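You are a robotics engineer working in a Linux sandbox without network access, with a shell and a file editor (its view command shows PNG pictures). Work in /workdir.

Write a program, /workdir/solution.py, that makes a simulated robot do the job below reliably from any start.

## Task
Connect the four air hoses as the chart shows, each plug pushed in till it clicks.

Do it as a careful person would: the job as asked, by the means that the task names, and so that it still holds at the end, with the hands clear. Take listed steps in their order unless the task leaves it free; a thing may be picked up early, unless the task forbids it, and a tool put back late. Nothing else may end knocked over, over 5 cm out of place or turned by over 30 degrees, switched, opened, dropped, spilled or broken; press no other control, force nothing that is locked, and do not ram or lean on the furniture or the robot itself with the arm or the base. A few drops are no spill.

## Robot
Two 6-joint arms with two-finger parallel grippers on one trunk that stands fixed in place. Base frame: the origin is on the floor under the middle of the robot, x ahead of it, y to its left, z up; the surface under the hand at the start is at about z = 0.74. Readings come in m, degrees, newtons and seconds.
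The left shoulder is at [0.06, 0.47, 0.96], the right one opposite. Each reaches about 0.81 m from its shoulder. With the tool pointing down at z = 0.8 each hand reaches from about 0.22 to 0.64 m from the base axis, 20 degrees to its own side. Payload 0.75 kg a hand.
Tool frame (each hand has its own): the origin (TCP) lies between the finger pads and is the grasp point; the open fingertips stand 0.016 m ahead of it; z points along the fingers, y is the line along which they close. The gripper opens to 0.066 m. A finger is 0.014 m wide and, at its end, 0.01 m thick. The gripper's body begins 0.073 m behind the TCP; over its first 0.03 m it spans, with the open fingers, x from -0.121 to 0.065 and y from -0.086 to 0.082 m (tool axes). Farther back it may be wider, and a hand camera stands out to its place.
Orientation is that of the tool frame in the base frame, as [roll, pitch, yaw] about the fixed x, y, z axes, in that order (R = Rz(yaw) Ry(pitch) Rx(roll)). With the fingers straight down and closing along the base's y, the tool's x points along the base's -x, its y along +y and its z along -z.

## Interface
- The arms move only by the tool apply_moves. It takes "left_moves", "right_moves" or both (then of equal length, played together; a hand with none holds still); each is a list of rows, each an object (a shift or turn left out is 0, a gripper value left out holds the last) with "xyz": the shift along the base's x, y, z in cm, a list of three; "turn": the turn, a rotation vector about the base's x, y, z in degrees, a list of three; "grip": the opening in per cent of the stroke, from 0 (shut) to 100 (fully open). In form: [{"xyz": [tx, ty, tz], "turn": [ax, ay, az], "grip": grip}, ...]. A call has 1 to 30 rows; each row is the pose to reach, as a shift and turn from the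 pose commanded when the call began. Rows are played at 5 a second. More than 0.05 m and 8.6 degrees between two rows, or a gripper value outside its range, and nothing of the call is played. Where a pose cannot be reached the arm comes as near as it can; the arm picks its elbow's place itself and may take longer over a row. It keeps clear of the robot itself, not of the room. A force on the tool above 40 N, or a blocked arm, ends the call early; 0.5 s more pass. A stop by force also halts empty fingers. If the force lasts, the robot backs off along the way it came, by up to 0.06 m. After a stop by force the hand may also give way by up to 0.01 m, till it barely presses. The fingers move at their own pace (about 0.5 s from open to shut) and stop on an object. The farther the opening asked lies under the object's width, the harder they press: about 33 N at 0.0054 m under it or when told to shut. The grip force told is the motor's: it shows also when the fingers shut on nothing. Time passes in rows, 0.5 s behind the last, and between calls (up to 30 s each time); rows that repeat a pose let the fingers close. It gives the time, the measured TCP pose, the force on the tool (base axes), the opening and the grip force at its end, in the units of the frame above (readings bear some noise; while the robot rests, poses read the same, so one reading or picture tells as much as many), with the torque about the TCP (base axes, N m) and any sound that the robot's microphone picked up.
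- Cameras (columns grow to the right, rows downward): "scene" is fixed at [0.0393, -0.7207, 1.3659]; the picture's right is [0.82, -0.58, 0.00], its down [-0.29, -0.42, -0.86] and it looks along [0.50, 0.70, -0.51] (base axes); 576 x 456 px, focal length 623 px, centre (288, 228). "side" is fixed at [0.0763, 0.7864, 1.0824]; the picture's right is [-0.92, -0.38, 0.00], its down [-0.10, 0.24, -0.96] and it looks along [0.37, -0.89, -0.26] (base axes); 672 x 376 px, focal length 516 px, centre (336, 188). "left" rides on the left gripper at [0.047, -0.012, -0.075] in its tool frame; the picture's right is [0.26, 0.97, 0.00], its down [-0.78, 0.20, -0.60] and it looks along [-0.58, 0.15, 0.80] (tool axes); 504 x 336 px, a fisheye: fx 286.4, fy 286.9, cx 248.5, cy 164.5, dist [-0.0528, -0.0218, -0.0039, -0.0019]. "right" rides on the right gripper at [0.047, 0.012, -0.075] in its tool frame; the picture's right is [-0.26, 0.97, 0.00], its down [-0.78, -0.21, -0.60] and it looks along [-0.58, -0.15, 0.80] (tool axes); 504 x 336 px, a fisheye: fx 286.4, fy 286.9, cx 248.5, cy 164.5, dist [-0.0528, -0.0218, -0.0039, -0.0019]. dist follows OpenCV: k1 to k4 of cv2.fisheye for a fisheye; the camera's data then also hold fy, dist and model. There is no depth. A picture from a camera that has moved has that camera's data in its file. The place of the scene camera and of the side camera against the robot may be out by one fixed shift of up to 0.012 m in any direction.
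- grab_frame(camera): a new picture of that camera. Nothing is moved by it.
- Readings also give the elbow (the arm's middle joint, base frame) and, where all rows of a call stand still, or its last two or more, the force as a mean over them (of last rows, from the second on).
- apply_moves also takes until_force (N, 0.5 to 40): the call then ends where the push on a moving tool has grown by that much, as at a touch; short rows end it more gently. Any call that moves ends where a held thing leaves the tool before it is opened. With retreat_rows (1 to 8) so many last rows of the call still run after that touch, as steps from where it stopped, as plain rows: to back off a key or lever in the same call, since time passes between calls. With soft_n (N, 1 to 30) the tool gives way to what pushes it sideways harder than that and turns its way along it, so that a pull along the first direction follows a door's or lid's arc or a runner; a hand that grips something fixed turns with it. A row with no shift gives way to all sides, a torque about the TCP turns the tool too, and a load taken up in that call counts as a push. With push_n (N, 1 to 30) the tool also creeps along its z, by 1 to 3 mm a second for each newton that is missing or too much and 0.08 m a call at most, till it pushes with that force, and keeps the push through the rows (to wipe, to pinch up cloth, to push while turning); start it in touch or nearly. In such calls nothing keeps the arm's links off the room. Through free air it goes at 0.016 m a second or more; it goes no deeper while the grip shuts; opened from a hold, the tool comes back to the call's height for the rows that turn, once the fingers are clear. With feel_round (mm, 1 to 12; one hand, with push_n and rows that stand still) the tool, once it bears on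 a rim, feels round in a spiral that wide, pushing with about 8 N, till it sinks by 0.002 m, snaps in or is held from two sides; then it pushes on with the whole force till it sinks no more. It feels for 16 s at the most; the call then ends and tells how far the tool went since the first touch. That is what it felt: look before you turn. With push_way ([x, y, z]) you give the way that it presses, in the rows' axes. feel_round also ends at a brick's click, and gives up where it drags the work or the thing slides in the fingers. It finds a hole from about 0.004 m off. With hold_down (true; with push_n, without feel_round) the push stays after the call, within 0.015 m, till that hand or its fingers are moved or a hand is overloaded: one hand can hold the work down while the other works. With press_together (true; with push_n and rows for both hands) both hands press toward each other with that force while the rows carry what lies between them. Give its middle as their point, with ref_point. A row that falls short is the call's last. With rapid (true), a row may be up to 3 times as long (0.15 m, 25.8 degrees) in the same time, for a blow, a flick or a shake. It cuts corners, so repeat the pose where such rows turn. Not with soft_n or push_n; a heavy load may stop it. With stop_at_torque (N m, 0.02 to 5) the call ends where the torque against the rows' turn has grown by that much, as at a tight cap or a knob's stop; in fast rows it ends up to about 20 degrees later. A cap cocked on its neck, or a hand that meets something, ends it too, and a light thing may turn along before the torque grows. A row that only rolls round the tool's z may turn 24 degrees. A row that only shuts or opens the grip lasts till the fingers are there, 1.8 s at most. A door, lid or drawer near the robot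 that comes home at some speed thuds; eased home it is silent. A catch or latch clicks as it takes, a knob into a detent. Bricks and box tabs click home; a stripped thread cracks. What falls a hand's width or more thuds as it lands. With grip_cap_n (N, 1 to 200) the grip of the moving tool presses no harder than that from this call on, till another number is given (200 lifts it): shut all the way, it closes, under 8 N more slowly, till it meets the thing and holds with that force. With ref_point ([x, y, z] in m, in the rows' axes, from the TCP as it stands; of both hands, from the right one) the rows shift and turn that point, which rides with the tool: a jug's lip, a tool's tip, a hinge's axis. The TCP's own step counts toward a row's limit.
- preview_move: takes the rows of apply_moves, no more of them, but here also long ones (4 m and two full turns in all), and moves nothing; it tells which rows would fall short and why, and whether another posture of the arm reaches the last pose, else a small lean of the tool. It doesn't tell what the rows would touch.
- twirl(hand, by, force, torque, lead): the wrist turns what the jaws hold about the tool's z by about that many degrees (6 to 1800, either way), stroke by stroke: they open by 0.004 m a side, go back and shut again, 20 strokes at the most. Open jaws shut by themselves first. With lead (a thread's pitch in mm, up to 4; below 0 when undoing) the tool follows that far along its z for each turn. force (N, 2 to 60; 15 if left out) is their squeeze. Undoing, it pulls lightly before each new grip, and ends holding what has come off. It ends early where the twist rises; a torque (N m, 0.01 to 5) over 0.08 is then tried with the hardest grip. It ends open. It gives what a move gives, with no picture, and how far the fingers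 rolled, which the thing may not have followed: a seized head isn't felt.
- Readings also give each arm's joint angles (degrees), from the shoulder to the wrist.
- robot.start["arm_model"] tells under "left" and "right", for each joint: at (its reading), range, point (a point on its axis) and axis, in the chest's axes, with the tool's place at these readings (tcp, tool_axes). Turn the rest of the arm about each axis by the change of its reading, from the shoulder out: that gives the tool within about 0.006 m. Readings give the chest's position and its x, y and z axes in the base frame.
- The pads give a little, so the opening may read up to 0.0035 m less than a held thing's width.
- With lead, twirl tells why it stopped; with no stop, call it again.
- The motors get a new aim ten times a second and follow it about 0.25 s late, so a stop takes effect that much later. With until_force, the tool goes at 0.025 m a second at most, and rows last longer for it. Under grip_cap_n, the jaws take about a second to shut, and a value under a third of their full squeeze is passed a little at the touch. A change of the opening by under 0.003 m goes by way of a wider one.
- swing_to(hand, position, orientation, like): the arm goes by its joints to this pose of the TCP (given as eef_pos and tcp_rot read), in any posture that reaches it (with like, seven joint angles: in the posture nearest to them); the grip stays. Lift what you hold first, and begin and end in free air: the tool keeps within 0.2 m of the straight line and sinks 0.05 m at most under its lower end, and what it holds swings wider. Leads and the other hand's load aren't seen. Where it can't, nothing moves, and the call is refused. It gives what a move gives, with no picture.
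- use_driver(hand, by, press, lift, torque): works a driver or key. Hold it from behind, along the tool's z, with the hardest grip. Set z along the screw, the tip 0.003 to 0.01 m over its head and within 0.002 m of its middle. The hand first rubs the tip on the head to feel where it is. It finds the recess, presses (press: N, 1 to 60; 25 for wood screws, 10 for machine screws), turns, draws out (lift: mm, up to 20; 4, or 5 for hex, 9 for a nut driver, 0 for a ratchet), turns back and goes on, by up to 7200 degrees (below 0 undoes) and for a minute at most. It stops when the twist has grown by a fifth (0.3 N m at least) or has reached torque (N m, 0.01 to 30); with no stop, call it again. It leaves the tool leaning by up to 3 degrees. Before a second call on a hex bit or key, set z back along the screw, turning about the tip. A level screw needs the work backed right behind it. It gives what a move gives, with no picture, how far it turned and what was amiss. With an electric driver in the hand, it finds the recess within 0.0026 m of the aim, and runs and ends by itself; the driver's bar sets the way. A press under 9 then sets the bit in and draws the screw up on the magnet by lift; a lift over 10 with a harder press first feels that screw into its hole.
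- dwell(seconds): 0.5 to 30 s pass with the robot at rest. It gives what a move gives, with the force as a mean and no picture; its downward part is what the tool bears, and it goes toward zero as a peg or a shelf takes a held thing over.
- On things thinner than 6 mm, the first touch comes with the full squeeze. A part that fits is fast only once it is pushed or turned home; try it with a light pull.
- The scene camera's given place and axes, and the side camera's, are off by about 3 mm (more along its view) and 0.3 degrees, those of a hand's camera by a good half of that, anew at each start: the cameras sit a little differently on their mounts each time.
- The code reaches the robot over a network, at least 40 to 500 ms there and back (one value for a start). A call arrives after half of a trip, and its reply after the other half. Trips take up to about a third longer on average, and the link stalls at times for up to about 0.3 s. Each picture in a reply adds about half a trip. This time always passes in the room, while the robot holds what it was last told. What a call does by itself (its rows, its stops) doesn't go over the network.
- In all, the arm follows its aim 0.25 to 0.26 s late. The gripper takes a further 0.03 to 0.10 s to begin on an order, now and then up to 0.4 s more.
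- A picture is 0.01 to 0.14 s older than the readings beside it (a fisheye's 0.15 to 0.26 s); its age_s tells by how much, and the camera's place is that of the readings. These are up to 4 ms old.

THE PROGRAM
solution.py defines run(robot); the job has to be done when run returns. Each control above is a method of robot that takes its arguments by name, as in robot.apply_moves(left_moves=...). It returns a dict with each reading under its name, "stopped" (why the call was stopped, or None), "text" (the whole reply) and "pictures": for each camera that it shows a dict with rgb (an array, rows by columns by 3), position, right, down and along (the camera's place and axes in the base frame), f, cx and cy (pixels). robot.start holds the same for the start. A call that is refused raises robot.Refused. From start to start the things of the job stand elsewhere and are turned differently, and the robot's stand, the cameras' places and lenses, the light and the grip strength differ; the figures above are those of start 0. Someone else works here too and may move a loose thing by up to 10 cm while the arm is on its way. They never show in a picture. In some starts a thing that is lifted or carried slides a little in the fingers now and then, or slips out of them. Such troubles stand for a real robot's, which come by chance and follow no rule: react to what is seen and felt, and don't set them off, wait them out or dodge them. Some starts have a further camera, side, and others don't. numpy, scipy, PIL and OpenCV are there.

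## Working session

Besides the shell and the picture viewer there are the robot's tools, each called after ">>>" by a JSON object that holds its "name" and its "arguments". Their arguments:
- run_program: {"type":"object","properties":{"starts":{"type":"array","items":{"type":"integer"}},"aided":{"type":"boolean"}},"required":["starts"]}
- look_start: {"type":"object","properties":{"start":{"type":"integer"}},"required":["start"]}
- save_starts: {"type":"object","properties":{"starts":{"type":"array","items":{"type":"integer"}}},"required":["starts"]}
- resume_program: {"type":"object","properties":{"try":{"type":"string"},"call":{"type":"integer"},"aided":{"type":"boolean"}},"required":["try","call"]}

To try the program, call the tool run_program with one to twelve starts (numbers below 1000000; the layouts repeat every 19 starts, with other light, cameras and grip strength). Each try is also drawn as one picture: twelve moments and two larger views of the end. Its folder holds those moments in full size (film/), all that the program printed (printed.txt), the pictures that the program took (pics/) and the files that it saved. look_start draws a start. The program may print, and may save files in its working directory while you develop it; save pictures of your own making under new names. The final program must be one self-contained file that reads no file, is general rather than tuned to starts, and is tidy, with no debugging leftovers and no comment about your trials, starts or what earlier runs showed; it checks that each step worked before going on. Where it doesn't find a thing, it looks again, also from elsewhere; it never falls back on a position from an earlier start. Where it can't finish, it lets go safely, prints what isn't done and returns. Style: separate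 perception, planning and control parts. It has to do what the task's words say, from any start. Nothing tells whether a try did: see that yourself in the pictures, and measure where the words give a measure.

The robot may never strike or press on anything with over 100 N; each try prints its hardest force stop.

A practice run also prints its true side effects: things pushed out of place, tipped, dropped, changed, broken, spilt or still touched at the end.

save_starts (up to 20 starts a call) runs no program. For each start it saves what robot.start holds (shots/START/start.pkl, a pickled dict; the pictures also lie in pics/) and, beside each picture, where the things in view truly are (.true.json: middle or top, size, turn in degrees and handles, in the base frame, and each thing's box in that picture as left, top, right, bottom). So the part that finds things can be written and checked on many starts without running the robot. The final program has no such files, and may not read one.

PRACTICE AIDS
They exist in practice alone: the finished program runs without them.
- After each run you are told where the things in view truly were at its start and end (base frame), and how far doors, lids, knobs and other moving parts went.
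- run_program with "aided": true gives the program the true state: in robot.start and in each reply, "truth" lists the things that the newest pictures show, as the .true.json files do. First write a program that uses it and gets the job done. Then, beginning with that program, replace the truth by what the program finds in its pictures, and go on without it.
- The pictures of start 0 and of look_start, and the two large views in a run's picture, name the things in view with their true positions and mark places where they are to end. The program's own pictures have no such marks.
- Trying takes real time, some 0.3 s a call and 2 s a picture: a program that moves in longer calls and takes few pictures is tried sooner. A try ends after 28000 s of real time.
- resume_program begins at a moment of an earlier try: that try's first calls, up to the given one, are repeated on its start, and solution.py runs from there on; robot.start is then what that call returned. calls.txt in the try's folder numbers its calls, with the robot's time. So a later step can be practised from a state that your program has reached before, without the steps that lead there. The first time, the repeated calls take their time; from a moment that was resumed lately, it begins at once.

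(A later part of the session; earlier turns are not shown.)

View /workdir/start0/pics/000_scene.png

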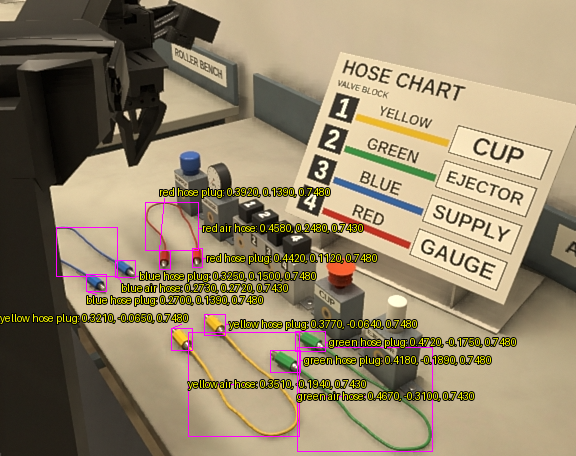

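```bash
cd /workdir && ls runs runs/006* runs/006*/pics && cut -c1-260 runs/006*/printed.txt | sed -n 1,140p
```

```text
runs:
002_start13
003_start1
003_start4
003_start7
004_start0
005_start4
006_start1

runs/006_start1:
calls.txt
film
film.png
pics
printed.txt
solution.py

runs/006_start1/pics:
000_left.json
000_left.png
000_right.json
000_right.png
000_scene.json
000_scene.png
000_side.json
000_side.png
003_left.json
003_left.png
006_left.json
006_left.png
008_left.json
008_left.png
011_left.json
011_left.png
013_left.json
013_left.png
016_left.json
016_left.png
018_left.json
018_left.png
022_right.json
022_right.png
024_right.json
024_right.png
027_right.json
027_right.png
030_right.json
030_right.png
032_right.json
032_right.png
035_right.json
035_right.png
037_right.json
037_right.png
040_right.json
040_right.png
041_left.json
041_left.png
043_right.json
043_right.png
046_right.json
046_right.png
049_right.json
049_right.png
051_right.json
051_right.png
058_right.json
058_right.png
064_right.json
064_right.png
065_left.json
065_left.png
067_right.json
067_right.png
070_right.json
070_right.png
075_left.json
075_left.png
077_left.json
077_left.png
085_left.json
085_left.png
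096_left.json
096_left.png
097_right.json
097_right.png
100_left.json
100_left.png
102_left.json
102_left.png
105_left.json
105_left.png
107_left.json
107_left.png
113_left.json
113_left.png
121_left.json
121_left.png
124_left.json
124_left.png
132_left.json
132_left.png
144_left.json
144_left.png
      #1 r t=2 miss [-0.88 -3.41  4.8 ] dq [-0.65 -1.05 -0.04  0.43  0.53 -1.02] lack [ 0.4   0.4   0.59 -0.71 -0.81  0.74] F [4.6 6.8 2.8] w 0.066  
      #2 l t=5 miss [-2.83  0.73 -4.92] dq [ 0.31  0.1   0.76 -0.11 -0.25 -0.25] lack [-0.06  0.55 -0.21 -0.17 -0.03  0.53] F [-1.2 -1.2  4.2] w 0.0658  
    #3 locate left [ 0.06  0.    0.04 -0.   -0.09  0.  ] (0.5034 0.0949 0.7800) yaw -0.2 pitch 0.0 [-0.09  0.29  0.18  2.65  0.16 -0.  ] [-0.02  0.02  0.01]
    #3 plugs 
      #4 l t=8 miss [1.57 2.27 3.25] dq [-0.38 -0.57  0.09 -0.06  0.03 -0.22] lack [-0.08 -0.15 -0.29 -0.1  -0.06  0.11] F [ 5.1 -8.  -1.7] w 0.0658  
    #5 locate left [-0.08  0.24 -0.4   0.13 -0.11 -0.03] (0.5032 0.0895 0.7798) yaw -1.1 pitch 0.0 [-0.48  0.45 -0.45  3.57 -0.22 -1.59] [-0.07  0.3  -0.25]
    #5 plugs r 0.457 0.229 -90 l0.9; g 0.467 -0.098 91 l0.4
      #6 l t=11 miss [-0.69  0.16 -1.14] dq [ 0.25  0.13  0.24 -0.62 -0.02  0.89] lack [-0.04  0.81 -1.38  0.51  0.46 -0.21] F [-5.2  6.6  1.6] w 0.0658  
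    #7 locate left [-0.35 -0.03 -0.4   0.06  0.19 -0.06] (0.5015 0.0904 0.7799) yaw -1.0 pitch 0.0 [-0.45  0.17 -0.19  3.58 -0.09 -1.44] [-0.59  0.03 -0.82]
    #7 plugs r 0.455 0.229 -90 l1.9
      #8 l t=16 miss [ 0.4   0.09 -1.02] dq [-0.73  0.4  -0.65  3.92  1.39 -4.13] lack [ 0.47 -0.64  0.19 -3.08 -1.43  3.62] F [ 7.1 -6.4 -6. ] w 0.0658  
    #9 locate left [-0.55 -0.45 -0.03 -0.    0.08 -0.26] (0.5006 0.0902 0.7796) yaw -1.0 pitch 0.0 [-0.47  0.14  0.08  3.64 -0.53 -1.32] [-0.86  0.61 -1.42]
    #9 plugs y 0.416 0.034 85 l0.5; g 0.465 -0.099 87 l0.6; g 0.408 -0.095 84 l0.2; b 0.282 0.158 -69 l0.5
      #10 l t=18 miss [-0.12  2.33 -0.2 ] dq [ 0.05 -0.13 -0.04 -1.84  0.07  2.25] lack [ 0.42 -0.51 -0.88 -1.24 -0.66  1.6 ] F [ 0.7 -2.2 -5.8] w 0.0658  
    #11 locate left [-0.5   0.44 -0.01  0.06  0.02 -0.11] (0.4999 0.0909 0.7796) yaw -0.9 pitch 0.0 [-0.42  0.05  0.21  3.75 -0.49 -1.23] [-0.85  0.59 -1.41]
    #11 plugs r 0.397 0.230 -90 l0.5; r 0.453 0.230 -89 l2.5; y 0.416 0.035 87 l0.8; y 0.359 0.041 85 l0.3
      #12 l t=22 miss [-2.92 -7.47  1.14] dq [ 0.71 -0.07  0.59 -3.73 -1.83  3.26] lack [-0.07  0.69 -1.47  1.72  0.34 -1.66] F [-4.9  5.6  4.6] w 0.0658  
    #13 locate left [-0.06  0.18 -0.03 -0.    0.    0.1 ] (0.4999 0.0909 0.7796) yaw -0.9 pitch 0.0 [-0.43  0.04  0.2   3.75 -0.49 -1.27] [-0.88  0.51 -1.35]
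    #13 plugs r 0.453 0.230 -91 l2.5; r 0.397 0.230 -91 l1.5
      #14 l t=25 miss [-1.96  3.46 -0.25] dq [-0.48 -0.33  0.16  2.34  0.08 -2.68] lack [ 0.21 -0.14 -0.36 -0.62  0.54  0.8 ] F [ 7.6 -3.8 -5.4] w 0.0658  
    #15 locate left [ 0.1   0.25 -0.72  0.15  0.29  0.05] (0.4999 0.0909 0.7796) yaw -0.9 pitch 0.0 [-0.42  0.03  0.22  3.75 -0.5  -1.22] [-0.87  0.53 -1.35]
    #15 plugs r 0.453 0.231 -88 l2.5
      #16 l t=28 miss [ 0.21 -4.05  5.76] dq [ 0.41 -0.13 -0.94  0.19  0.29  0.7 ] lack [-0.01 -0.01 -0.64  0.03  0.24  0.1 ] F [ 1.6 -1.2 -4.6] w 0.0658  
      #17 r t=30 miss [-3.67  4.09 -3.38] dq [ 0.69  0.31  0.33 -0.42 -0.59  0.08] lack [ 0.02  1.08 -0.85 -0.29 -0.22  0.91] F [-3.  -8.3 -0.5] w 0.066  
    #18 locate right [ 0.09 -0.02 -0.02 -0.02 -0.05 -0.02] (0.5041 0.0960 0.7796) yaw -0.2 pitch 0.0 [-0.77 -0.75  0.89  2.51 -0.73  0.48] [-0.21  0.01  0.07]
    #18 plugs 
      #19 r t=33 miss [-1.57 -1.77 -4.29] dq [ 0.02 -0.14  1.04 -0.08 -0.78  0.9 ] lack [-0.2   1.21 -1.89  0.36  0.56 -0.21] F [-3.9 -9.4  0.9] w 0.066  
    #20 locate right [ 0.37 -0.1   0.15 -0.04 -0.16 -0.07] (0.5054 0.0976 0.7796) yaw -0.0 pitch 0.0 [-1.06 -0.62  0.74  2.63 -1.07 -0.03] [-0.35  0.1   0.12]
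    #20 plugs r 0.453 0.231 -88 l2.1; g 0.474 -0.092 87 l1.6; g 0.418 -0.090 86 l0.8
      #21 r t=36 miss [ 0.01 -1.34 -1.61] dq [ 0.09 -0.04  0.56 -0.51 -0.25  0.6 ] lack [-0.29  1.25 -2.45  0.86  1.12 -0.31] F [ -6.6 -13.5   1.5] w 0.066  
    #22 locate right [ 0.39 -0.11  0.09  0.    0.05 -0.14] (0.5069 0.0996 0.7797) yaw 0.2 pitch 0.0 [-1.02 -0.28  0.14  2.79 -0.96 -0.47] [-1.17  0.31  1.84]
    #22 plugs g 0.476 -0.090 90 l2.5; g 0.420 -0.088 86 l1.8
      #23 r t=41 miss [ -2.36  -3.68 -11.3 ] dq [-0.59  1.26 -0.72  3.49  1.67 -3.13] lack [ 0.3  -0.95 -0.08 -2.62 -0.93  2.49] F [ 7.2 12.  -3.6] w 0.066  
    #24 locate right [ 0.62 -0.37 -0.02 -0.07  0.1  -0.22] (0.5071 0.1003 0.7799) yaw 0.2 pitch 0.0 [-0.95 -0.47  0.43  2.62 -0.92 -0.31] [ 0.12 -0.53  2.02]
    #24 plugs r 0.453 0.231 -88 l1.7; r 0.397 0.230 -91 l1.7; y 0.425 0.043 86 l1.8; y 0.368 0.047 86 l0.8; g 0.477 -0.089 87 l2.0
      #25 r t=44 miss [ 0.73 -1.97  0.48] dq [-0.04 -0.32  0.53 -0.62 -0.57  0.5 ] lack [ 0.34 -0.63 -0.61 -2.01 -0.36  2.22] F [ 7.9  9.6 -4.8] w 0.066  
    #26 locate right [ 0.44 -0.48  0.82  0.06 -0.01 -0.17] (0.5069 0.1005 0.7803) yaw 0.2 pitch 0.0 [-0.85 -0.44  0.28  2.54 -0.74 -0.23] [-0.09 -0.91  2.23]
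    #26 plugs r 0.397 0.230 -91 l1.6; y 0.425 0.045 87 l2.3; y 0.368 0.048 86 l1.1; g 0.420 -0.086 88 l2.0; g 0.477 -0.089 89 l2.5; b 0.282 0.158 -69 l0.6
      #27 r t=47 miss [3.47 5.93 9.24] dq [ 0.33 -0.35 -0.44 -2.38 -0.62  1.96] lack [ 0.22  0.94 -1.66 -0.04  0.93  0.26] F [-5.  -9.5  2.1] w 0.066  
    #28 locate right [ 0.24 -0.49  0.19 -0.01 -0.18 -0.  ] (0.5067 0.1003 0.7802) yaw 0.1 pitch 0.0 [-0.81 -0.5   0.34  2.51 -0.76 -0.15] [-0.08 -1.3   2.36]
    #28 plugs g 0.476 -0.090 88 l2.5; g 0.420 -0.087 87 l2.5
      #29 r t=49 miss [-0.83 -3.57 -3.1 ] dq [-0.32 -0.03  0.59  0.3  -0.39 -0.44] lack [ 0.34 -0.35 -0.9  -0.33  1.32  0.47] F [ 7.4  9.3 -5.7] w 0.066  
    #30 locate right [-0.18 -0.33  0.66  0.    0.07 -0.05] (0.5065 0.1007 0.7805) yaw 0.1 pitch 0.0 [-0.78 -0.47  0.25  2.53 -0.71 -0.13] [ 0.08 -1.37  2.28]
    #30 plugs g 0.476 -0.089 90 l2.5
      #31 r t=52 miss [-1.49  4.63  6.14] dq [ 0.5   0.32 -1.61 -0.05  1.13  0.27] lack [ 0.04 -0.68 -0.47  0.03  0.19  0.2 ] F [ 1.3  1.6 -5.5] w 0.066  
    #32 locate right [-0.3   0.6  -0.66  0.08  0.1   0.03] (0.5064 0.1007 0.7804) yaw 0.1 pitch 0.0 [-0.75 -0.46  0.26  2.48 -0.72 -0.05] [ 0.03 -1.28  2.19]
    #32 plugs r 0.458 0.239 -89 l2.1; r 0.402 0.238 -92 l2.1; y 0.367 0.048 86 l2.1; y 0.424 0.045 86 l2.5; g 0.475 -0.088 87 l2.5; g 0.419 -0.086 87 l2.5
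    #33 locate left [-0.15 -0.55 -0.44 -0.08  0.09 -0.01] (0.5064 0.1006 0.7804) yaw 0.1 pitch 0.0 [-1.59 -0.16  0.39  3.7  -0.49 -1.37] [-0.4   0.78 -1.64]
    #33 plugs r 0.458 0.238 -89 l2.5; r 0.402 0.237 -89 l2.5; y 0.368 0.046 87 l2.3; y 0.424 0.043 86 l2.4; g 0.419 -0.086 87 l2.1; g 0.475 -0.088 87 l2.0; b 0.338 0.186 -67 l0.5
      #34 r t=56 miss [-0.23  0.59  5.53] dq [-0.26 -0.77 -0.38  0.53  0.13 -0.14] lack [ 0.1   0.1   0.61 -0.5  -0.44  0.35] F [4.9 6.7 2.3] w 0.066  
    #35 locate right [-0.53  0.83  0.52  0.08  0.03  0.06] (0.5063 0.1006 0.7804) yaw 0.1 pitch 0.0 [-0.73 -0.48  0.31  2.45 -0.74  0.  ] [-0.01 -1.27  2.24]
    #35 plugs y 0.424 0.045 84 l2.1; y 0.367 0.048 83 l2.1; g 0.420 -0.085 88 l2.5; g 0.476 -0.087 87 l2.2
      #36 r t=59 miss [-0.17 -0.83 -3.92] dq [ 0.25  0.65 -0.1  -0.53  0.44  0.49] lack [ 0.05  0.63 -0.11  0.03 -0.35  0.11] F [-3.3 -7.4 -3.3] w 0.066  
    #37 locate right [ 0.38 -0.59 -0.58 -0.05  0.05 -0.07] (0.5064 0.1007 0.7804) yaw 0.1 pitch 0.0 [-0.75 -0.46  0.26  2.45 -0.73 -0.04] [-0.   -1.31  2.22]
    #37 plugs r 0.403 0.236 -90 l2.1; y 0.369 0.047 83 l2.0; g 0.476 -0.089 89 l2.5; g 0.420 -0.086 87 l2.5; b 0.340 0.187 -65 l1.3; b 0.289 0.164 -66 l1.4
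STEP ('green', '(0.4763 -0.0892 0.7480) yaw 89.3 pitch 0.7', 'port', 7, 'right cost 2.8 crowd 0.0 open 0.024 sq 1 z[ 0.23  0.37 -0.9 ]', False)
      #38 r t=66 miss [-4.08 -5.81 -3.89] dq [-0.68  0.09  0.29  1.43  1.7  -1.61] lack [ 0.53  0.54  0.39 -1.41 -2.45  1.5 ] F [0.1 0.2 4.6] w 0.0403  
    #39 locate right [ 0.78 -0.11  0.21 -0.07 -0.15 -0.14] (0.5066 0.1010 0.7806) yaw 0.1 pitch 0.0 [-0.75 -0.43  0.19  2.44 -0.67 -0.07] [ 0.09 -1.44  2.19]
    #39 plugs g 0.476 -0.087 88 l2.4
      #40 r t=68 miss [-1.66  1.32  0.73] dq [ 0.01 -0.1   0.06  1.13  0.22 -1.35] lack [ 0.72  0.64 -0.37 -2.76 -2.67  3.07] F [-7.1 -5.9  4.1] w 0.0311  
    #41 locate right [ 0.17 -0.08  0.29 -0.11 -0.11  0.02] (0.5067 0.1013 0.7807) yaw 0.1 pitch 0.0 [-0.74 -0.38  0.13  2.44 -0.64 -0.07] [ 0.16 -1.43  2.18]
    #41 plugs g 0.475 -0.089 87 l2.3
      #42 r t=70 miss [ 0.48 -0.12  0.52] dq [-0.   -0.09  0.13 -0.08 -0.27  0.07] lack [ 0.72  0.73 -0.5  -2.67 -2.41  3.  ] F [-6.3 -5.5  3.8] w 0.0311  
      #43 r t=72 miss [-0.15  0.07  1.3 ] dq [ 0.06 -0.19  0.06 -0.36  0.06  0.85] lack [ 0.66  0.91 -0.56 -1.84 -1.89  2.22] F [-9.3 -8.5  5.9] w 0.0309  
      #44 r t=73 miss [0.02 0.02 1.11] dq [-0.06 -0.09 -0.12  0.13  0.37  0.43] lack [ 0.52  1.01 -0.44 -1.97 -2.2   2.01] F [-10.   -9.    7.5] w 0.031  
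      #45 grip 0 0.016 F [-5.  -3.7  6.6] (0.4723 -0.0944 0.7625) yaw -88.1 pitch -21.7
      #46 r t=76 miss [ -3.34  -2.82 -10.77] dq [ 0.03  1.05  0.   -0.33  0.28  0.25] lack [ 0.47 -1.41  0.35 -2.34 -2.17  2.61] F [ 5.5  4.7 -7.2] w 0.016  
setback: the green plug isn't between the fingers
      #48 grip 0.026 0.0263 F [ 9.5  7.4 -5.1] (0.4697 -0.0973 0.7837) yaw -88.5 pitch -20.9
      #49 r t=79 miss [2.08 1.9  3.02] dq [-0.07 -0.06 -0.4   0.46  0.02 -0.37] lack [ 0.59 -1.35  0.76 -2.8  -2.18  2.87] F [ 7.8  7.7 -5.8] w 0.0263  
      #50 r t=83 miss [5.58 4.69 5.77] dq [ 0.6  -0.88  0.75 -2.39 -2.66  2.29] lack [ 0.19 -0.47 -0.9  -0.41  0.48  0.57] F [ 3.1  3.  -4.5] w 0.066  
    #51 locate right [ 0.64 -0.1   0.19  0.11 -0.01 -0.11] (0.5067 0.1013 0.7807) yaw 0.1 pitch 0.0 [-0.74 -0.37  0.12  2.45 -0.63 -0.09] [ 0.17 -1.45  2.16]
    #51 plugs r 0.461 0.241 -92 l0.6; r 0.404 0.239 -91 l0.6; y 0.425 0.045 85 l2.5; g 0.474 -0.088 88 l2.5; g 0.421 -0.085 87 l2.5
    #52 locate left [ 0.37 -0.22 -0.39 -0.1   0.07  0.06] (0.5067 0.1012 0.7806) yaw 0.1 pitch 0.0 [-1.65 -0.2   0.42  3.68 -0.48 -1.39] [-0.34  0.89 -1.75]
    #52 plugs r 0.459 0.238 -89 l1.6; r 0.403 0.237 -88 l1.6; y 0.425 0.042 87 l2.4; y 0.369 0.046 87 l2.3; g 0.474 -0.088 88 l2.1; g 0.421 -0.085 87 l2.0; b 0.339 0.186 -67 l1.8
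      #53 r t=87 miss [-1.33 -1.53  4.63] dq [-0.18 -0.6  -0.41  0.27  0.86 -0.22] lack [ 0.18  0.13  0.64 -0.46 -0.38  0.57] F [5.5 5.7 1.8] w 0.066  
    #54 locate right [-0.29  0.47  0.32  0.05  0.02  0.03] (0.5066 0.1013 0.7807) yaw 0.1 pitch 0.0 [-0.73 -0.38  0.13  2.44 -0.64 -0.08] [ 0.15 -1.47  2.17]
    #54 plugs y 0.368 0.049 85 l2.1; y 0.424 0.046 84 l2.1; g 0.420 -0.084 88 l2.4; g 0.474 -0.087 88 l2.1
      #55 r t=90 miss [ 0.5   1.66 -3.92] dq [ 0.47  0.61 -0.03 -0.82 -0.32  0.82] lack [-0.09  1.01 -0.58  0.36 -0.06 -0.02] F [-3.5 -8.  -4. ] w 0.066  
    #56 locate right [ 0.27 -0.15 -0.27 -0.05  0.01 -0.  ] (0.5067 0.1013 0.7807) yaw 0.1 pitch 0.0 [-0.73 -0.38  0.12  2.44 -0.64 -0.09] [ 0.15 -1.49  2.19]
    #56 plugs r 0.403 0.238 -90 l2.1; y 0.369 0.048 85 l2.0; g 0.474 -0.088 89 l2.5; g 0.421 -0.086 86 l2.5; b 0.340 0.187 -66 l2.3; b 0.289 0.165 -65 l2.2
STEP ('red', '(0.4587 0.2384 0.7479) yaw -88.6 pitch -0.1', 'port', 1, 'left cost 3.6 crowd 0.0 open 0.031 sq 0 z[ 0.33 -0.46 -0.82]', '(0.4000 0.1784 0.7480) yaw -88.6 pitch 0.0')
      #57 r t=95 miss [ 0.23 -0.26  2.93] dq [-0.5  -0.23 -0.41  0.62  0.35 -0.86] lack [ 0.21 -0.06  1.07 -0.73 -1.09  0.61] F [4.3 5.  2.8] w 0.066  
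      #58 l t=100 miss [-5.96  1.73 -4.39] dq [-0.61  0.47 -0.14 -3.47  1.88  3.1 ] lack [ 0.4   0.54  0.44  3.5  -1.86 -3.  ] F [0.4 0.2 2.6] w 0.0403  
    #59 locate left [-1.16 -0.7   0.33 -0.01  0.1  -0.29] (0.5067 0.1011 0.7806) yaw 0.1 pitch 0.0 [-1.68 -0.16  0.4   3.7  -0.53 -1.38] [-0.46  0.86 -1.84]
    #59 plugs r 0.458 0.238 -90 l2.4; r 0.401 0.237 -89 l2.0; y 0.423 0.040 85 l1.6; g 0.472 -0.093 88 l1.5; g 0.418 -0.090 86 l1.5
      #60 l t=103 miss [ 0.33  1.57 -0.25] dq [-0.06 -0.06 -0.11 -1.52 -0.27  1.44] lack [ 0.66  0.6  -0.44  5.02 -1.59 -4.44] F [-4.6  3.   5.3] w 0.0309  
    #61 locate left [-0.69 -0.25  0.48 -0.05  0.03 -0.14] (0.5068 0.1011 0.7805) yaw 0.1 pitch 0.0 [-1.68 -0.13  0.38  3.7  -0.55 -1.37] [-0.45  0.81 -1.82]
    #61 plugs r 0.458 0.239 -89 l2.2; g 0.472 -0.097 88 l1.5; g 0.418 -0.089 87 l1.5
      #62 l t=105 miss [ 0.08  0.65 -0.44] dq [ 0.13 -0.03 -0.06 -0.91 -0.47  0.99] lack [ 0.54  0.63 -0.38  5.93 -1.13 -5.43] F [-2.8  2.9  3.3] w 0.0309  
      #63 l t=106 miss [-0.65 -2.13  1.  ] dq [ 0.14 -0.06 -0.04 -0.04  0.33 -0.04] lack [ 0.42  0.69 -0.33  5.97 -0.89 -5.39] F [-6.2  2.   4.8] w 0.0309  
      #64 l t=108 miss [-0.56 -2.12  0.79] dq [ 0.16 -0.03 -0.08 -0.18  0.25  0.28] lack [ 0.17  0.73 -0.29  6.11 -1.38 -5.71] F [-7.2  1.9  5.1] w 0.0311  
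      #65 l t=109 miss [-0.98 -1.58  0.43] dq [ 0.27 -0.1   0.19  1.06 -0.09  0.33] lack [-0.1   0.79  0.37  4.92 -1.29 -5.72] F [ 3.2 -2.6  2.4] w 0.0299  
      #66 grip 0 0.0164 F [ 1.9 -2.1  3.7] (0.4504 0.2483 0.7626) yaw 80.7 pitch -26.0
      #67 l t=112 miss [-0.7   2.5  -5.16] dq [-0.41  0.73  0.06  1.02  0.25 -1.52] lack [ 0.34 -1.    0.28  3.67 -1.14 -3.36] F [ 7.3 -3.3 -8.3] w 0.0164  
    #68 locate left [-0.47 -0.12  0.1   0.02  0.02 -0.09] (0.5068 0.1011 0.7805) yaw 0.1 pitch 0.0 [-1.68 -0.12  0.38  3.7  -0.55 -1.36] [-0.43  0.77 -1.82]
    #68 held (-0.0015 0.0009 0.0191) yaw 179.2 pitch 30.2 expected (-0.0001 0.0000 0.0176) yaw 180.0 pitch 28.6 w 0.0164
  PICKED left cost 3.6 crowd 0.0 open 0.031 sq 0 z[ 0.33 -0.46 -0.82] (0.4576 0.2391 0.7493) yaw -88.9 pitch -0.6
  LAY (0.4000 0.1791 0.7480) yaw -88.9 pitch 0.0
      #69 l t=114 miss [ 0.62 -2.24  1.32] dq [-0.05  0.08 -0.23  1.07  0.55 -1.13] lack [ 0.39 -1.09 -0.16  2.6  -1.69 -2.23] F [ 0.  -1.4 -6.5] w 0.0164  
      #70 l t=116 miss [ 0.94 -4.05  2.53] dq [ 0.1  -0.19  0.34  2.5  -0.62 -2.38] lack [ 0.44  0.35 -0.5   0.1  -1.07  0.15] F [-7.8  4.7  1.7] w 0.0164  
      #71 l t=117 miss [3.06 0.41 1.33] dq [-0.51  0.13 -0.29  0.88  0.4  -0.89] lack [ 0.34  0.22 -0.2   0.06 -1.88  0.2 ] F [-2.9  2.7  4.4] w 0.0164  
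      #72 l t=118 miss [-0.14  1.06  0.16] dq [ 0.05 -0.16  0.08 -0.74 -0.16  0.91] lack [ 0.49  0.38  0.13  0.81 -1.72 -0.71] F [-0.8  0.5  6.5] w 0.0164  
      #73 l t=120 miss [ 1.64 -1.16  1.41] dq [ 0.11 -0.1  -0.24 -0.23 -0.14  0.3 ] lack [ 0.18  0.48 -0.26  1.04 -1.58 -1.01] F [-5.9  2.   5.4] w 0.0164  
      #74 grip 0.026 0.0262 F [-3.8  2.6  5. ] (0.4018 0.1885 0.7657) yaw 90.5 pitch -30.4
      #75 l t=122 miss [-0.11  0.43 -0.13] dq [-0.2   0.15 -0.18 -0.04  0.51 -0.29] lack [ 0.38 -1.11  0.36  0.24 -1.58  0.11] F [ 7.5 -3.5 -6.9] w 0.0262  
      #76 l t=127 miss [-4.68 -7.3  -2.35] dq [ 0.82 -0.32  1.01  0.19 -2.3   0.19] lack [-0.18 -0.78 -1.14  0.05  0.72 -0.08] F [ 1.3 -2.9 -4.8] w 0.066  
    #77 locate left [ 0.86 -0.53  0.45 -0.23 -0.09  0.14] (0.5067 0.1010 0.7804) yaw 0.2 pitch 0.0 [-1.66 -0.11  0.38  3.73 -0.54 -1.35] [-0.49  0.79 -1.87]
    #77 plugs r 0.402 0.236 -78 l1.7; r 0.399 0.178 -107 l2.5; y 0.370 0.046 86 l2.5; y 0.426 0.042 87 l2.5; g 0.476 -0.091 89 l2.5; g 0.422 -0.089 87 l2.5; b 0.340 0.187 -67 l2.5
    #78 locate right [-0.44  0.9   0.65  0.09  0.    0.06] (0.5067 0.1010 0.7804) yaw 0.2 pitch 0.0 [-0.75 -0.4   0.18  2.42 -0.66 -0.09] [ 0.03 -1.62  2.29]
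    #78 plugs y 0.424 0.046 84 l2.1; y 0.370 0.046 86 l2.1; g 0.474 -0.087 88 l2.0; g 0.420 -0.084 88 l2.4
      #79 l t=131 miss [-2.02 -1.77  5.32] dq [ 0.14 -0.57 -0.56  0.6   0.56 -0.68] lack [-0.53 -0.22  0.22  0.29  0.16 -0.18] F [ 4.7 -6.5  1.1] w 0.066  
    #80 locate left [-0.15 -0.12 -0.53 -0.04  0.09  0.01] (0.5067 0.1010 0.7804) yaw 0.2 pitch 0.0 [-1.65 -0.1   0.37  3.72 -0.54 -1.35] [-0.47  0.82 -1.89]
    #80 plugs r 0.397 0.176 -108 l2.5; r 0.402 0.235 -76 l1.8; y 0.425 0.043 86 l2.4; y 0.369 0.047 86 l2.4; g 0.421 -0.087 86 l2.1; g 0.474 -0.089 91 l2.0; b 0.339 0.186 -66 l2.5
      #81 l t=133 miss [ 1.7   1.19 -3.97] dq [-0.2   0.35  0.3  -0.19 -0.25  0.21] lack [-0.08  0.65 -1.05  0.48  0.42  0.19] F [-3.6  9.2 -2.9] w 0.066  
    #82 locate left [ 0.7  -0.76  0.09 -0.18 -0.01  0.03] (0.5066 0.1010 0.7803) yaw 0.2 pitch 0.0 [-1.64 -0.1   0.39  3.72 -0.54 -1.31] [-0.49  0.79 -1.92]
    #82 plugs r 0.398 0.178 -109 l2.5; r 0.402 0.236 -76 l1.7; y 0.425 0.043 85 l2.0; b 0.289 0.164 -68 l2.5; b 0.340 0.186 -67 l2.5
STEP ('red', '(0.3985 0.1779 0.7479) yaw -108.8 pitch -0.3', 'port', 5, 'left cost 0.0 crowd 0.0 open 0.031 sq 1 z[-0.15 -0.44 -0.88]', False)
      #83 l t=142 miss [-1.4   2.8  -1.09] dq [-0.6   0.63 -0.62 -0.01  1.77  0.16] lack [ 0.21  0.02  0.62  0.48 -2.1  -0.49] F [-0.1  0.1  4.1] w 0.04  
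    #84 locate left [ 0.52  0.05  0.51 -0.15 -0.02  0.06] (0.5068 0.1008 0.7801) yaw 0.2 pitch 0.0 [-1.63 -0.07  0.35  3.71 -0.54 -1.31] [-0.49  0.69 -1.76]
    #84 plugs r 0.396 0.176 -103 l2.1; y 0.367 0.044 86 l1.8; y 0.424 0.041 86 l1.6; g 0.420 -0.089 86 l1.5; b 0.339 0.186 -67 l2.0
      #85 l t=145 miss [0.01 0.4  0.83] dq [ 0.03 -0.19  0.06 -0.31 -0.03  0.56] lack [ 0.38  0.21  0.56  0.79 -2.08 -0.61] F [ 2.  -0.3  3.4] w 0.0308  
    #86 locate left [ 0.3  -0.17  0.29 -0.01  0.01  0.02] (0.5069 0.1007 0.7801) yaw 0.2 pitch 0.0 [-1.63 -0.05  0.33  3.7  -0.53 -1.31] [-0.49  0.66 -1.73]
    #86 plugs r 0.397 0.176 -103 l1.9; y 0.424 0.039 86 l1.5; y 0.367 0.044 86 l1.7; g 0.420 -0.093 86 l1.5; b 0.339 0.185 -68 l2.0
      #87 l t=148 miss [ 4.24 -1.04  1.54] dq [-0.2   0.03 -0.37  0.51 -0.22 -0.89] lack [ 0.58  0.17 -0.29  0.28 -1.86 -0.08] F [-5.8  4.2  4.8] w 0.0308  
      #88 l t=149 miss [-1.17  0.55 -0.85] dq [ 0.19 -0.09  0.25 -0.41 -0.34  0.41] lack [ 0.39  0.27  0.31  0.39 -1.54 -0.27] F [-0.4  0.9  3.3] w 0.0308  
      #89 grip 0 0.0155 F [ 0.6 -0.1  3.5] (0.3968 0.1825 0.7568) yaw 76.4 pitch -27.7
      #90 l t=152 miss [-1.88 -0.05 -4.07] dq [-0.04  0.66 -0.08  0.46  0.23 -0.57] lack [ 0.47 -1.44  0.36 -0.07 -1.47  0.3 ] F [ 7.2 -4.  -7.8] w 0.0155  
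    #91 locate left [ 0.02 -0.08  0.41 -0.11  0.06 -0.05] (0.5069 0.1006 0.7800) yaw 0.1 pitch 0.0 [-1.62 -0.03  0.31  3.69 -0.53 -1.31] [-0.47  0.67 -1.72]
    #91 held (-0.0015 0.0008 0.0068) yaw -179.2 pitch 36.3 expected (-0.0023 0.0000 0.0095) yaw 180.0 pitch 35.7 w 0.0155
  PICKED left cost 0.0 crowd 0.0 open 0.031 sq 1 z[-0.11 -0.46 -0.88] (0.3968 0.1759 0.7499) yaw -103.4 pitch -8.1
      #92 l t=154 miss [ 0.68 -1.34  0.97] dq [-0.02  0.14 -0.39  0.19  0.37 -0.11] lack [ 0.48 -1.58  0.09 -0.26 -1.84  0.41] F [ 0.9 -0.1 -7.3] w 0.0155  
      #93 l t=159 miss [-6.34 -5.09 -3.22] dq [ 0.45 -0.63  1.93 -0.6  -2.83  0.64] lack [-0.06  0.79 -1.3   0.34  0.71 -0.23] F [ 0.1 -1.8  4.2] w 0.0155  
      #94 l t=161 miss [ 0.33  2.8  -1.94] dq [-0.05  0.09  0.36 -0.56  0.11  0.58] lack [-0.21  0.7  -2.09  0.9   0.6  -0.8 ] F [-5.8  9.7  5. ] w 0.0155  
      #95 l t=162 miss [-0.07 -0.88 -0.2 ] dq [-0.07  0.11 -0.38  0.77  0.08 -0.62] lack [-0.14  0.59 -1.71  0.53  0.56 -0.65] F [-5.7 12.2  3.1] w 0.0155  
      #96 l t=163 miss [ 0.83 -0.4   0.71] dq [-0.1  -0.07 -0.02  0.07 -0.22 -0.13] lack [ 0.17 -1.14 -1.25  0.24  0.86 -0.29] F [  5.9 -10.9  -7.2] w 0.0155  
      #97 l t=164 miss [ 0.15 -0.52  0.48] dq [ 0.06  0.01 -0.04 -0.24  0.01  0.33] lack [ 0.11  0.58 -1.24  0.55  0.85 -0.75] F [ 1.5 -1.   1.8] w 0.0155  
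    #98 locate left [-0.24 -0.41  0.56 -0.03 -0.08  0.13] (0.5071 0.1005 0.7798) yaw 0.1 pitch 0.0 [-1.65  0.05  0.26  3.71 -0.52 -1.37] [-0.37  0.81 -1.64]
    #98 held (-0.0017 0.0012 0.0077) yaw -178.6 pitch 34.4 expected (-0.0015 0.0000 0.0068) yaw 180.0 pitch 36.3 w 0.0155
   align 0.044 shift [-0.09 -0.44  0.58] tip miss [0.92 0.29 0.04]
```

```bash
cd /workdir && ls runs/*/ | head -70; cat runs/006_start1/calls.txt | sed -n '1,6p;100,130p' | cut -c1-220; cut -c1-260 runs/006*/printed.txt | sed -n 140,200p
```

```text
runs/002_start13/:
calls.txt
film
film.png
log.pkl
pics
printed.txt
solution.py

runs/003_start1/:
calls.txt
film
film.png
log.pkl
pics
printed.txt
solution.py

runs/003_start4/:
calls.txt
film
film.png
log.pkl
pics
printed.txt
solution.py

runs/003_start7/:
calls.txt
film
film.png
log.pkl
pics
printed.txt
solution.py

runs/004_start0/:
calls.txt
film
film.png
log.pkl
pics
printed.txt
solution.py

runs/005_start4/:
calls.txt
film
film.png
log.pkl
pics
printed.txt
solution.py

runs/006_start1/:
calls.txt
film
film.png
pics
printed.txt
solution.py
1 2.5 s apply_moves
2 4.8 s apply_moves
3 5.0 s grab_frame
4 7.7 s apply_moves
5 7.9 s grab_frame
6 10.7 s apply_moves
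100 167.1 s apply_moves
101 167.2 s grab_frame
102 168.6 s apply_moves
103 169.7 s apply_moves
104 170.8 s apply_moves
105 171.9 s apply_moves
106 173.0 s apply_moves
107 174.1 s apply_moves
108 174.2 s grab_frame
109 175.7 s apply_moves
110 176.8 s apply_moves
111 177.9 s apply_moves
112 179.0 s apply_moves
113 180.1 s apply_moves
114 181.1 s apply_moves
115 182.2 s apply_moves
116 183.3 s apply_moves
117 184.4 s apply_moves
118 185.5 s apply_moves
119 185.6 s grab_frame
120 187.0 s apply_moves
121 188.2 s apply_moves
122 189.9 s apply_moves
123 193.0 s apply_moves
   align 0.044 shift [-0.09 -0.44  0.58] tip miss [0.92 0.29 0.04]
      #99 l t=166 miss [-0.5   1.47  0.18] dq [ 0.01 -0.32  0.71 -0.51 -0.33  0.44] lack [-0.15  0.9  -2.42  1.03  1.18 -1.09] F [-7.1 11.6  3. ] w 0.0155  
      #100 l t=167 miss [-0.51  0.04 -0.19] dq [-0.03 -0.17  0.34  0.07 -0.38 -0.1 ] lack [-0.1   1.07 -2.77  0.97  1.56 -0.99] F [-6.9 10.8  3.3] w 0.0155  
    #101 locate left [ 0.03 -0.06  0.57 -0.04 -0.05  0.02] (0.5072 0.1004 0.7797) yaw 0.1 pitch 0.0 [-1.65  0.1   0.22  3.72 -0.52 -1.39] [-0.34  0.91 -1.66]
    #101 held (-0.0017 0.0012 0.0074) yaw -178.7 pitch 34.6 expected (-0.0017 0.0000 0.0077) yaw 180.0 pitch 34.4 w 0.0155
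   align 0.026000000000000002 shift [ 0.05 -0.07  0.61] tip miss [-0.93 -0.38 -0.3 ]
      #102 l t=169 miss [ 0.7   0.79 -0.63] dq [-0.13  0.1  -0.15  0.22  0.1  -0.01] lack [-0.02  0.97 -2.62  0.65  1.46 -0.97] F [-6.5 11.1  2.9] w 0.0155  
      #103 l t=170 miss [-1.49 -1.09 -1.52] dq [ 0.2   0.12  0.11 -0.23 -0.17 -0.02] lack [-0.02 -1.   -1.86  0.82  1.   -0.97] F [  6.8 -12.   -7.8] w 0.0155  
      #104 l t=171 miss [ 1.05 -0.26  1.26] dq [-0.09  0.01 -0.33  0.27  0.19 -0.32] lack [-0.12 -1.02 -2.29  0.77  1.27 -0.66] F [ 0.4 -1.2 -6.2] w 0.0155  
      #105 l t=172 miss [ 0.87 -1.61  2.44] dq [ 0.09 -0.01 -0.35 -0.22  0.17  0.37] lack [-0.01 -0.99 -1.5   0.77  0.83 -0.97] F [ 6.5 -8.9 -4.8] w 0.0155  
      #106 l t=173 miss [-1.52 -0.02 -0.79] dq [-0.01 -0.1   0.19  0.55 -0.13 -0.8 ] lack [-0.2  -0.9  -1.69  0.44  0.95 -0.4 ] F [ 4.4 -5.9 -5.5] w 0.0155  
      #107 l t=174 miss [ 0.97  1.32 -0.65] dq [-0.06  0.06  0.14 -0.48 -0.03  0.57] lack [-0.15  0.88 -2.43  0.7   1.3  -0.74] F [-6.8 10.8  3. ] w 0.0155  
    #108 locate left [ 0.03  0.25  0.37  0.02 -0.01  0.05] (0.5072 0.1004 0.7797) yaw 0.1 pitch 0.0 [-1.64  0.11  0.22  3.72 -0.52 -1.38] [-0.34  0.94 -1.68]
    #108 held (-0.0016 0.0012 0.0069) yaw -179.0 pitch 34.9 expected (-0.0017 0.0000 0.0074) yaw 180.0 pitch 34.6 w 0.0155
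   align 0.018000000000000002 shift [0.08 0.23 0.34] tip miss [ 0.41  1.13 -0.1 ]
      #109 l t=176 miss [ 0.08  0.35 -0.5 ] dq [-0.05  0.08 -0.13  0.24  0.12 -0.48] lack [-0.11 -1.09 -1.57  0.45  0.83 -0.48] F [  8.9 -14.   -5.8] w 0.0155  
   push 14.0 tip [-14.7    0.33   0.07] F [-7.5 11.4  3.4] None []
   push 11.0 tip [-13.36  -0.98   0.19] F [-9.1 13.4  3.2] None []
   push 8.0 tip [-13.08  -1.18   0.23] F [-13.1  16.2   6.5] None []
   push 5.0 tip [-7.32 -0.54  0.8 ] F [-11.8  15.4   6.6] None []
   push 2.0 tip [-6.37 -0.56  0.72] F [-12.7  13.5   7.7] None []
   push -1.0 tip [-5.52 -0.64  0.3 ] F [-17.6  19.9   9.6] None []
   push -4.0 tip [-5.03 -0.98 -0.05] F [-20.3  22.6   9.5] None []
   push -7.0 tip [-3.   -1.15 -1.27] F [-21.2  22.5  10.4] None []
   push -10.0 tip [-0.69 -0.98 -1.14] F [-23.5  24.4  11.3] None ['heard: snap']
    #119 locate left [0.22 0.15 0.18 0.05 0.03 0.05] (0.5071 0.1004 0.7797) yaw 0.1 pitch 0.0 [-1.63  0.12  0.22  3.73 -0.53 -1.37] [-0.33  0.96 -1.71]
    #119 held (-0.0017 0.0013 0.0064) yaw 179.4 pitch 31.3 expected (-0.0016 0.0000 0.0069) yaw 180.0 pitch 34.9 w 0.0156
   end tip [-0.96 -0.3   1.  ]
      #120 l t=187 miss [ 0.11  0.02 -0.15] dq [-0.04  0.03 -0.08  0.16  0.02 -0.16] lack [-1.15  1.21 -2.99  0.32  0.06 -2.13] F [-22.3  22.7  11.4] w 0.0156  
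      #121 grip 0.026 0.0252 F [-12.   13.6   5.4] (0.4929 0.0302 0.7837) yaw -179.2 pitch -34.4
      #122 l t=190 miss [0.72 0.19 0.49] dq [-0.02  0.17 -0.44  0.09  0.46 -0.01] lack [ 0.02 -1.26 -1.13  0.83  0.84 -0.25] F [  9.6 -15.2  -6.3] w 0.0257  
      #123 l t=193 miss [-0.78 -2.77 13.47] dq [ 0.04 -1.33 -1.36  0.69  0.82 -0.38] lack [-0.23  0.07  0.23  0.14  0.02 -0.1 ] F [ 5.7 -6.4  0.9] w 0.0656  
```

```bash
cd /workdir && cat t_cal.py t_plan.py t_held.py cam.py mont.py; grep -l swing_to runs/*/solution.py
```

```text
import pickle,time,sys
exec(open('src/p0_geometry.py').read()+open('src/p1_perception.py').read())
from mont import mont
np.set_printoptions(precision=2,suppress=True,linewidth=190)
def read_pose(s,h): return frame(Rotation.from_euler('xyz',s[h+'_tcp_rot'],degrees=True).as_matrix(),s[h+'_eef_pos'])
def given(p): return frame(nearest_rotation(np.array([p['right'],p['down'],p['along']]).T),p['position'])
def setup(s):
    chains={h:Chain(s['arm_model'][h],frame(nearest_rotation(np.array(s['chest axes']).T),s['chest position'])) for h in HANDS}
    mounts={h:inverse(read_pose(s,h))@given(s['pictures'][h]) for h in HANDS}
    return Calibration(chains,mounts)
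def views(run):
    L=pickle.load(open(f'runs/{run}/log.pkl','rb')); last=None; out=[]
    for tag,r in L:
        if 'left_eef_pos' in r: last=r
        for c,p in r['pictures'].items():
            if c in HANDS: out.append((c,p,last))
    return L[0][1],out
def look(cal,h,p,r,verbose=True):
    q=cal.chains[h].solve(read_pose(r,h)); T=cal.tool(h,q)
    pic=Picture(p,T@cal.mount(h),T,r[h+'_width'])
    sp=cal.spread(h,q); start=None; F=cal.fixture
    sd=np.sqrt(np.diag(sp))
    if sd[:3].max()>0.003:
        start=match_rings(pic,F,sp,5 if sd[:3].max()>0.012 else 2)
        if start is None:
            if verbose: print(h,'no rings',sd*1000)
            return pic,None
    fit=fit_face(pic,F,sp*4,[],start)
    if fit is None or fit.edges<25 or fit.support<0.5:
        if verbose: print(h,'no fit',fit and (fit.edges,fit.support))
        return pic,None
    tw=twist_between(F,fit.pose)
    cal.add_view(h,q,inverse(pic.camera)@fit.pose,fit.information)
    if verbose: print(h,fit.edges,'%.2f'%fit.support,'sd',sd[:3]*1000,'tw',tw[:3]*1000,np.degrees(tw[3:]),'fix',cal.fixture[:3,3]*1000,'%.2f'%np.degrees(heading(cal.fixture)),np.degrees(cal.offsets(h)))
    pic.tool=cal.tool(h,q); pic.camera=pic.tool@cal.mount(h)
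    return pic,fit
if __name__=='__main__':
  for run in sys.argv[1:]:
    s,V=views(run); cal=setup(s); ims=[]
    for h,p,r in V:
        t=time.time(); pic,fit=look(cal,h,p,r)
        im=p['rgb'][...,::-1].copy(); im[pic.hidden]=(90,0,90)
        for c,col in zip(COLOURS,((0,0,255),(0,255,255),(0,255,0),(255,0,0))): im[pic.masks[c]]=col
        for u in pic.project(carry(cal.fixture,FACE_EDGES[0])): cv2.circle(im,tuple(np.round(u).astype(int)),0,(255,255,0))
        ims.append(im)
    print(cal.values[6:12]*1000,cal.values[18:24]*1000, np.sqrt(np.diag(cal.covariance))*1000)
    mont(ims[:20],4,'v/a.png',0.85)
from t_cal import *
exec(open('src/p2_plugs.py').read()+open('src/p4_planning.py').read())
from cam import truth
YC=dict(zip(range(19),[0,.1,-.05,0,-.1,.05,.05,.05,-.05,0,-.1,0,0,-.05,-.1,0,-.05,0,-.1]))
WIRING={'yellow':(2,6),'green':(3,7),'blue':(4,0),'red':(5,1)}
def desc(g):
    R=g.tool[:3,:3]; return '%s cost %.1f open %.3f sq %d z %s'%(g.hand,g.cost,g.opening,g.square,R[:,2])
for n in map(int,sys.argv[1:]):
    s=pickle.load(open(f'shots/{n}/start.pkl','rb')); cal=setup(s)
    cal.values[24]=(0.555 if n in(9,11,12,15,17) else 0.505)-0.53; cal.values[25]=YC[n]
    b=Bench(); pl=Planner(cal,b)
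    for t in truth(n):
        if 'plug' in t['name']:
            c=t['name'].split()[0]; yaw=np.radians((t['yaw']+90)%180-90+(90 if c in('yellow','green') else -90))
            b.loose.append(Plug(c,twisted(lying_pose(*t['centre'][:2],yaw),np.r_[-0.003,0,0,0,0,0]),1,0.2))
    print('layout',n,len(b.loose),cal.fixture[:2,3])
    for k in range(20):
        t=time.time(); st=pl.next_step(WIRING)
        if st is None: print('   STUCK' if b.loose else '   done',[(p.colour,p.pose[:2,3]) for p in b.loose]); break
        p=st.plug; roll=None if st.spot is not None else np.degrees(pl.inserting_roll(st.grasp.hand,st.port,st.grasp.held))
        print('  ',p.colour,p.pose[:2,3],'%.0f'%np.degrees(heading(p.pose)),'port',st.port,desc(st.grasp),'roll',roll,'' if st.spot is None else ('spot',st.spot[:2,3],round(np.degrees(heading(st.spot)))),'%.1fs'%(time.time()-t))
        pl.handed_over=None
        if st.spot is None: b.loose.remove(p); b.home[st.port]=p.colour
        else: p.pose=st.spot; pl.handed_over=p
from t_plug import *
import json
def loadpic(f):
    p=json.load(open(f.replace('.png','.json'))); p['rgb']=cv2.imread(f)[...,::-1].copy(); return p
s=pickle.load(open('shots/1/start.pkl','rb')); cal=setup(s)
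ims=[]
for f,c,w,z,lean in (('058_right','green',0.016,0.0145,22),('085_left','red',0.0164,0.0176,28),('113_left','red',0.0155,0.0095,35),('144_left','red',0.0155,0.007,35)):
    p=loadpic(f'runs/006_start1/pics/{f}.png'); h=f.split('_')[1]
    pic=Picture(p,cal.mount(h),np.eye(4),w)
    exp=frame(turn(Y,np.radians(180+lean)),(0,0,z))
    poses = [pic.tool @ frame(turn(Y, pitch) @ exp[:3, :3], exp[:3, 3]) for pitch in np.radians(np.arange(-40, 41, 8))]
    pose,mid,cov=match_barrel(pic, colour_evidence(pic, c), poses, 35); print(f,cov,mid)
    held=find_held_plug(pic,c,exp,w); print(held)
    im=p['rgb'][...,::-1].copy(); im2=im.copy(); im2[pic.masks[c]]=(255,0,255); im2[pic.hidden]=(90,0,90)
    im3=cv2.cvtColor(np.clip(pic.layers[c]*500+60,0,255).astype(np.uint8),cv2.COLOR_GRAY2BGR)
    if held is not None: draw(im,pic,held)
    ims+=[i[50:200,170:340] for i in (im,im2,im3)]
mont(ims,6,'v/a.png',1.6)
import numpy as np, cv2, json, pickle
class Cam:
    def __init__(s,p):
        s.pos=np.array(p['position'],float)
        R=np.array([p['right'],p['down'],p['along']],float).T
        u,_,vt=np.linalg.svd(R); s.R=u@vt
        s.f=p['f']; s.fy=p.get('fy',p['f']); s.cx=p['cx']; s.cy=p['cy']
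        s.k=np.array(p['dist']) if p.get('model')=='fisheye' else None
        s.rgb=p.get('rgb')
    def proj_c(s,c):
        c=np.asarray(c,float)
        if s.k is None:
            return np.stack([s.f*c[...,0]/c[...,2]+s.cx,s.fy*c[...,1]/c[...,2]+s.cy],-1)
        r=np.hypot(c[...,0],c[...,1]); th=np.arctan2(r,c[...,2]); t2=th*th
        d=th*(1+t2*(s.k[0]+t2*(s.k[1]+t2*(s.k[2]+t2*s.k[3]))))/np.maximum(r,1e-12)
        return np.stack([s.f*c[...,0]*d+s.cx,s.fy*c[...,1]*d+s.cy],-1)
    def proj(s,P): return s.proj_c((np.asarray(P,float)-s.pos)@s.R)
    def ray_c(s,uv):
        uv=np.asarray(uv,float); x=(uv[...,0]-s.cx)/s.f; y=(uv[...,1]-s.cy)/s.fy
        if s.k is None:
            d=np.stack([x,y,np.ones_like(x)],-1); return d/np.linalg.norm(d,axis=-1,keepdims=True)
        rd=np.hypot(x,y); th=rd.copy()
        for _ in range(20):
            t2=th*th; th=rd/(1+t2*(s.k[0]+t2*(s.k[1]+t2*(s.k[2]+t2*s.k[3]))))
        q=np.sin(th)/np.maximum(rd,1e-12)
        return np.stack([x*q,y*q,np.cos(th)],-1)
    def ray(s,uv): return s.ray_c(uv)@s.R.T
    def on_z(s,uv,z):
        d=s.ray(uv); return s.pos+d*((z-s.pos[2])/d[...,2])[...,None]
def start(n): return pickle.load(open(f'/workdir/shots/{n}/start.pkl','rb'))
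def load(png):
    p=json.load(open(png.replace('.png','.json'))); p['rgb']=cv2.imread(png)[...,::-1].copy(); return Cam(p)
def truth(n):
    import glob
    seen={}
    for f in glob.glob(f'/workdir/shots/{n}/pics/*.true.json'):
        for t in json.load(open(f))['things']: seen[(t['name'],tuple(t['centre']))]=t
    return list(seen.values())
import cv2, numpy as np, sys
def mont(ims, cols, out, scale=1, labels=None):
    h=max(i.shape[0] for i in ims); w=max(i.shape[1] for i in ims)
    rows=(len(ims)+cols-1)//cols
    M=np.zeros((rows*h,cols*w,3),np.uint8)
    for k,i in enumerate(ims):
        if i.ndim==2: i=cv2.cvtColor(i,cv2.COLOR_GRAY2BGR)
        i=i.copy()
        if labels: cv2.putText(i,str(labels[k]),(4,16),0,0.55,(255,0,255),2)
        M[k//cols*h:k//cols*h+i.shape[0],k%cols*w:k%cols*w+i.shape[1]]=i
    if scale!=1: M=cv2.resize(M,None,fx=scale,fy=scale,interpolation=cv2.INTER_CUBIC if scale>1 else cv2.INTER_AREA)
    cv2.imwrite(out,M)
if __name__=='__main__':
    out=sys.argv[1]; cols=int(sys.argv[2]); sc=float(sys.argv[3])
    mont([cv2.imread(f) for f in sys.argv[4:]],cols,out,sc,[ '/'.join(f.split('/')[-3:]).replace('/pics','').replace('.png','') for f in sys.argv[4:]])
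```

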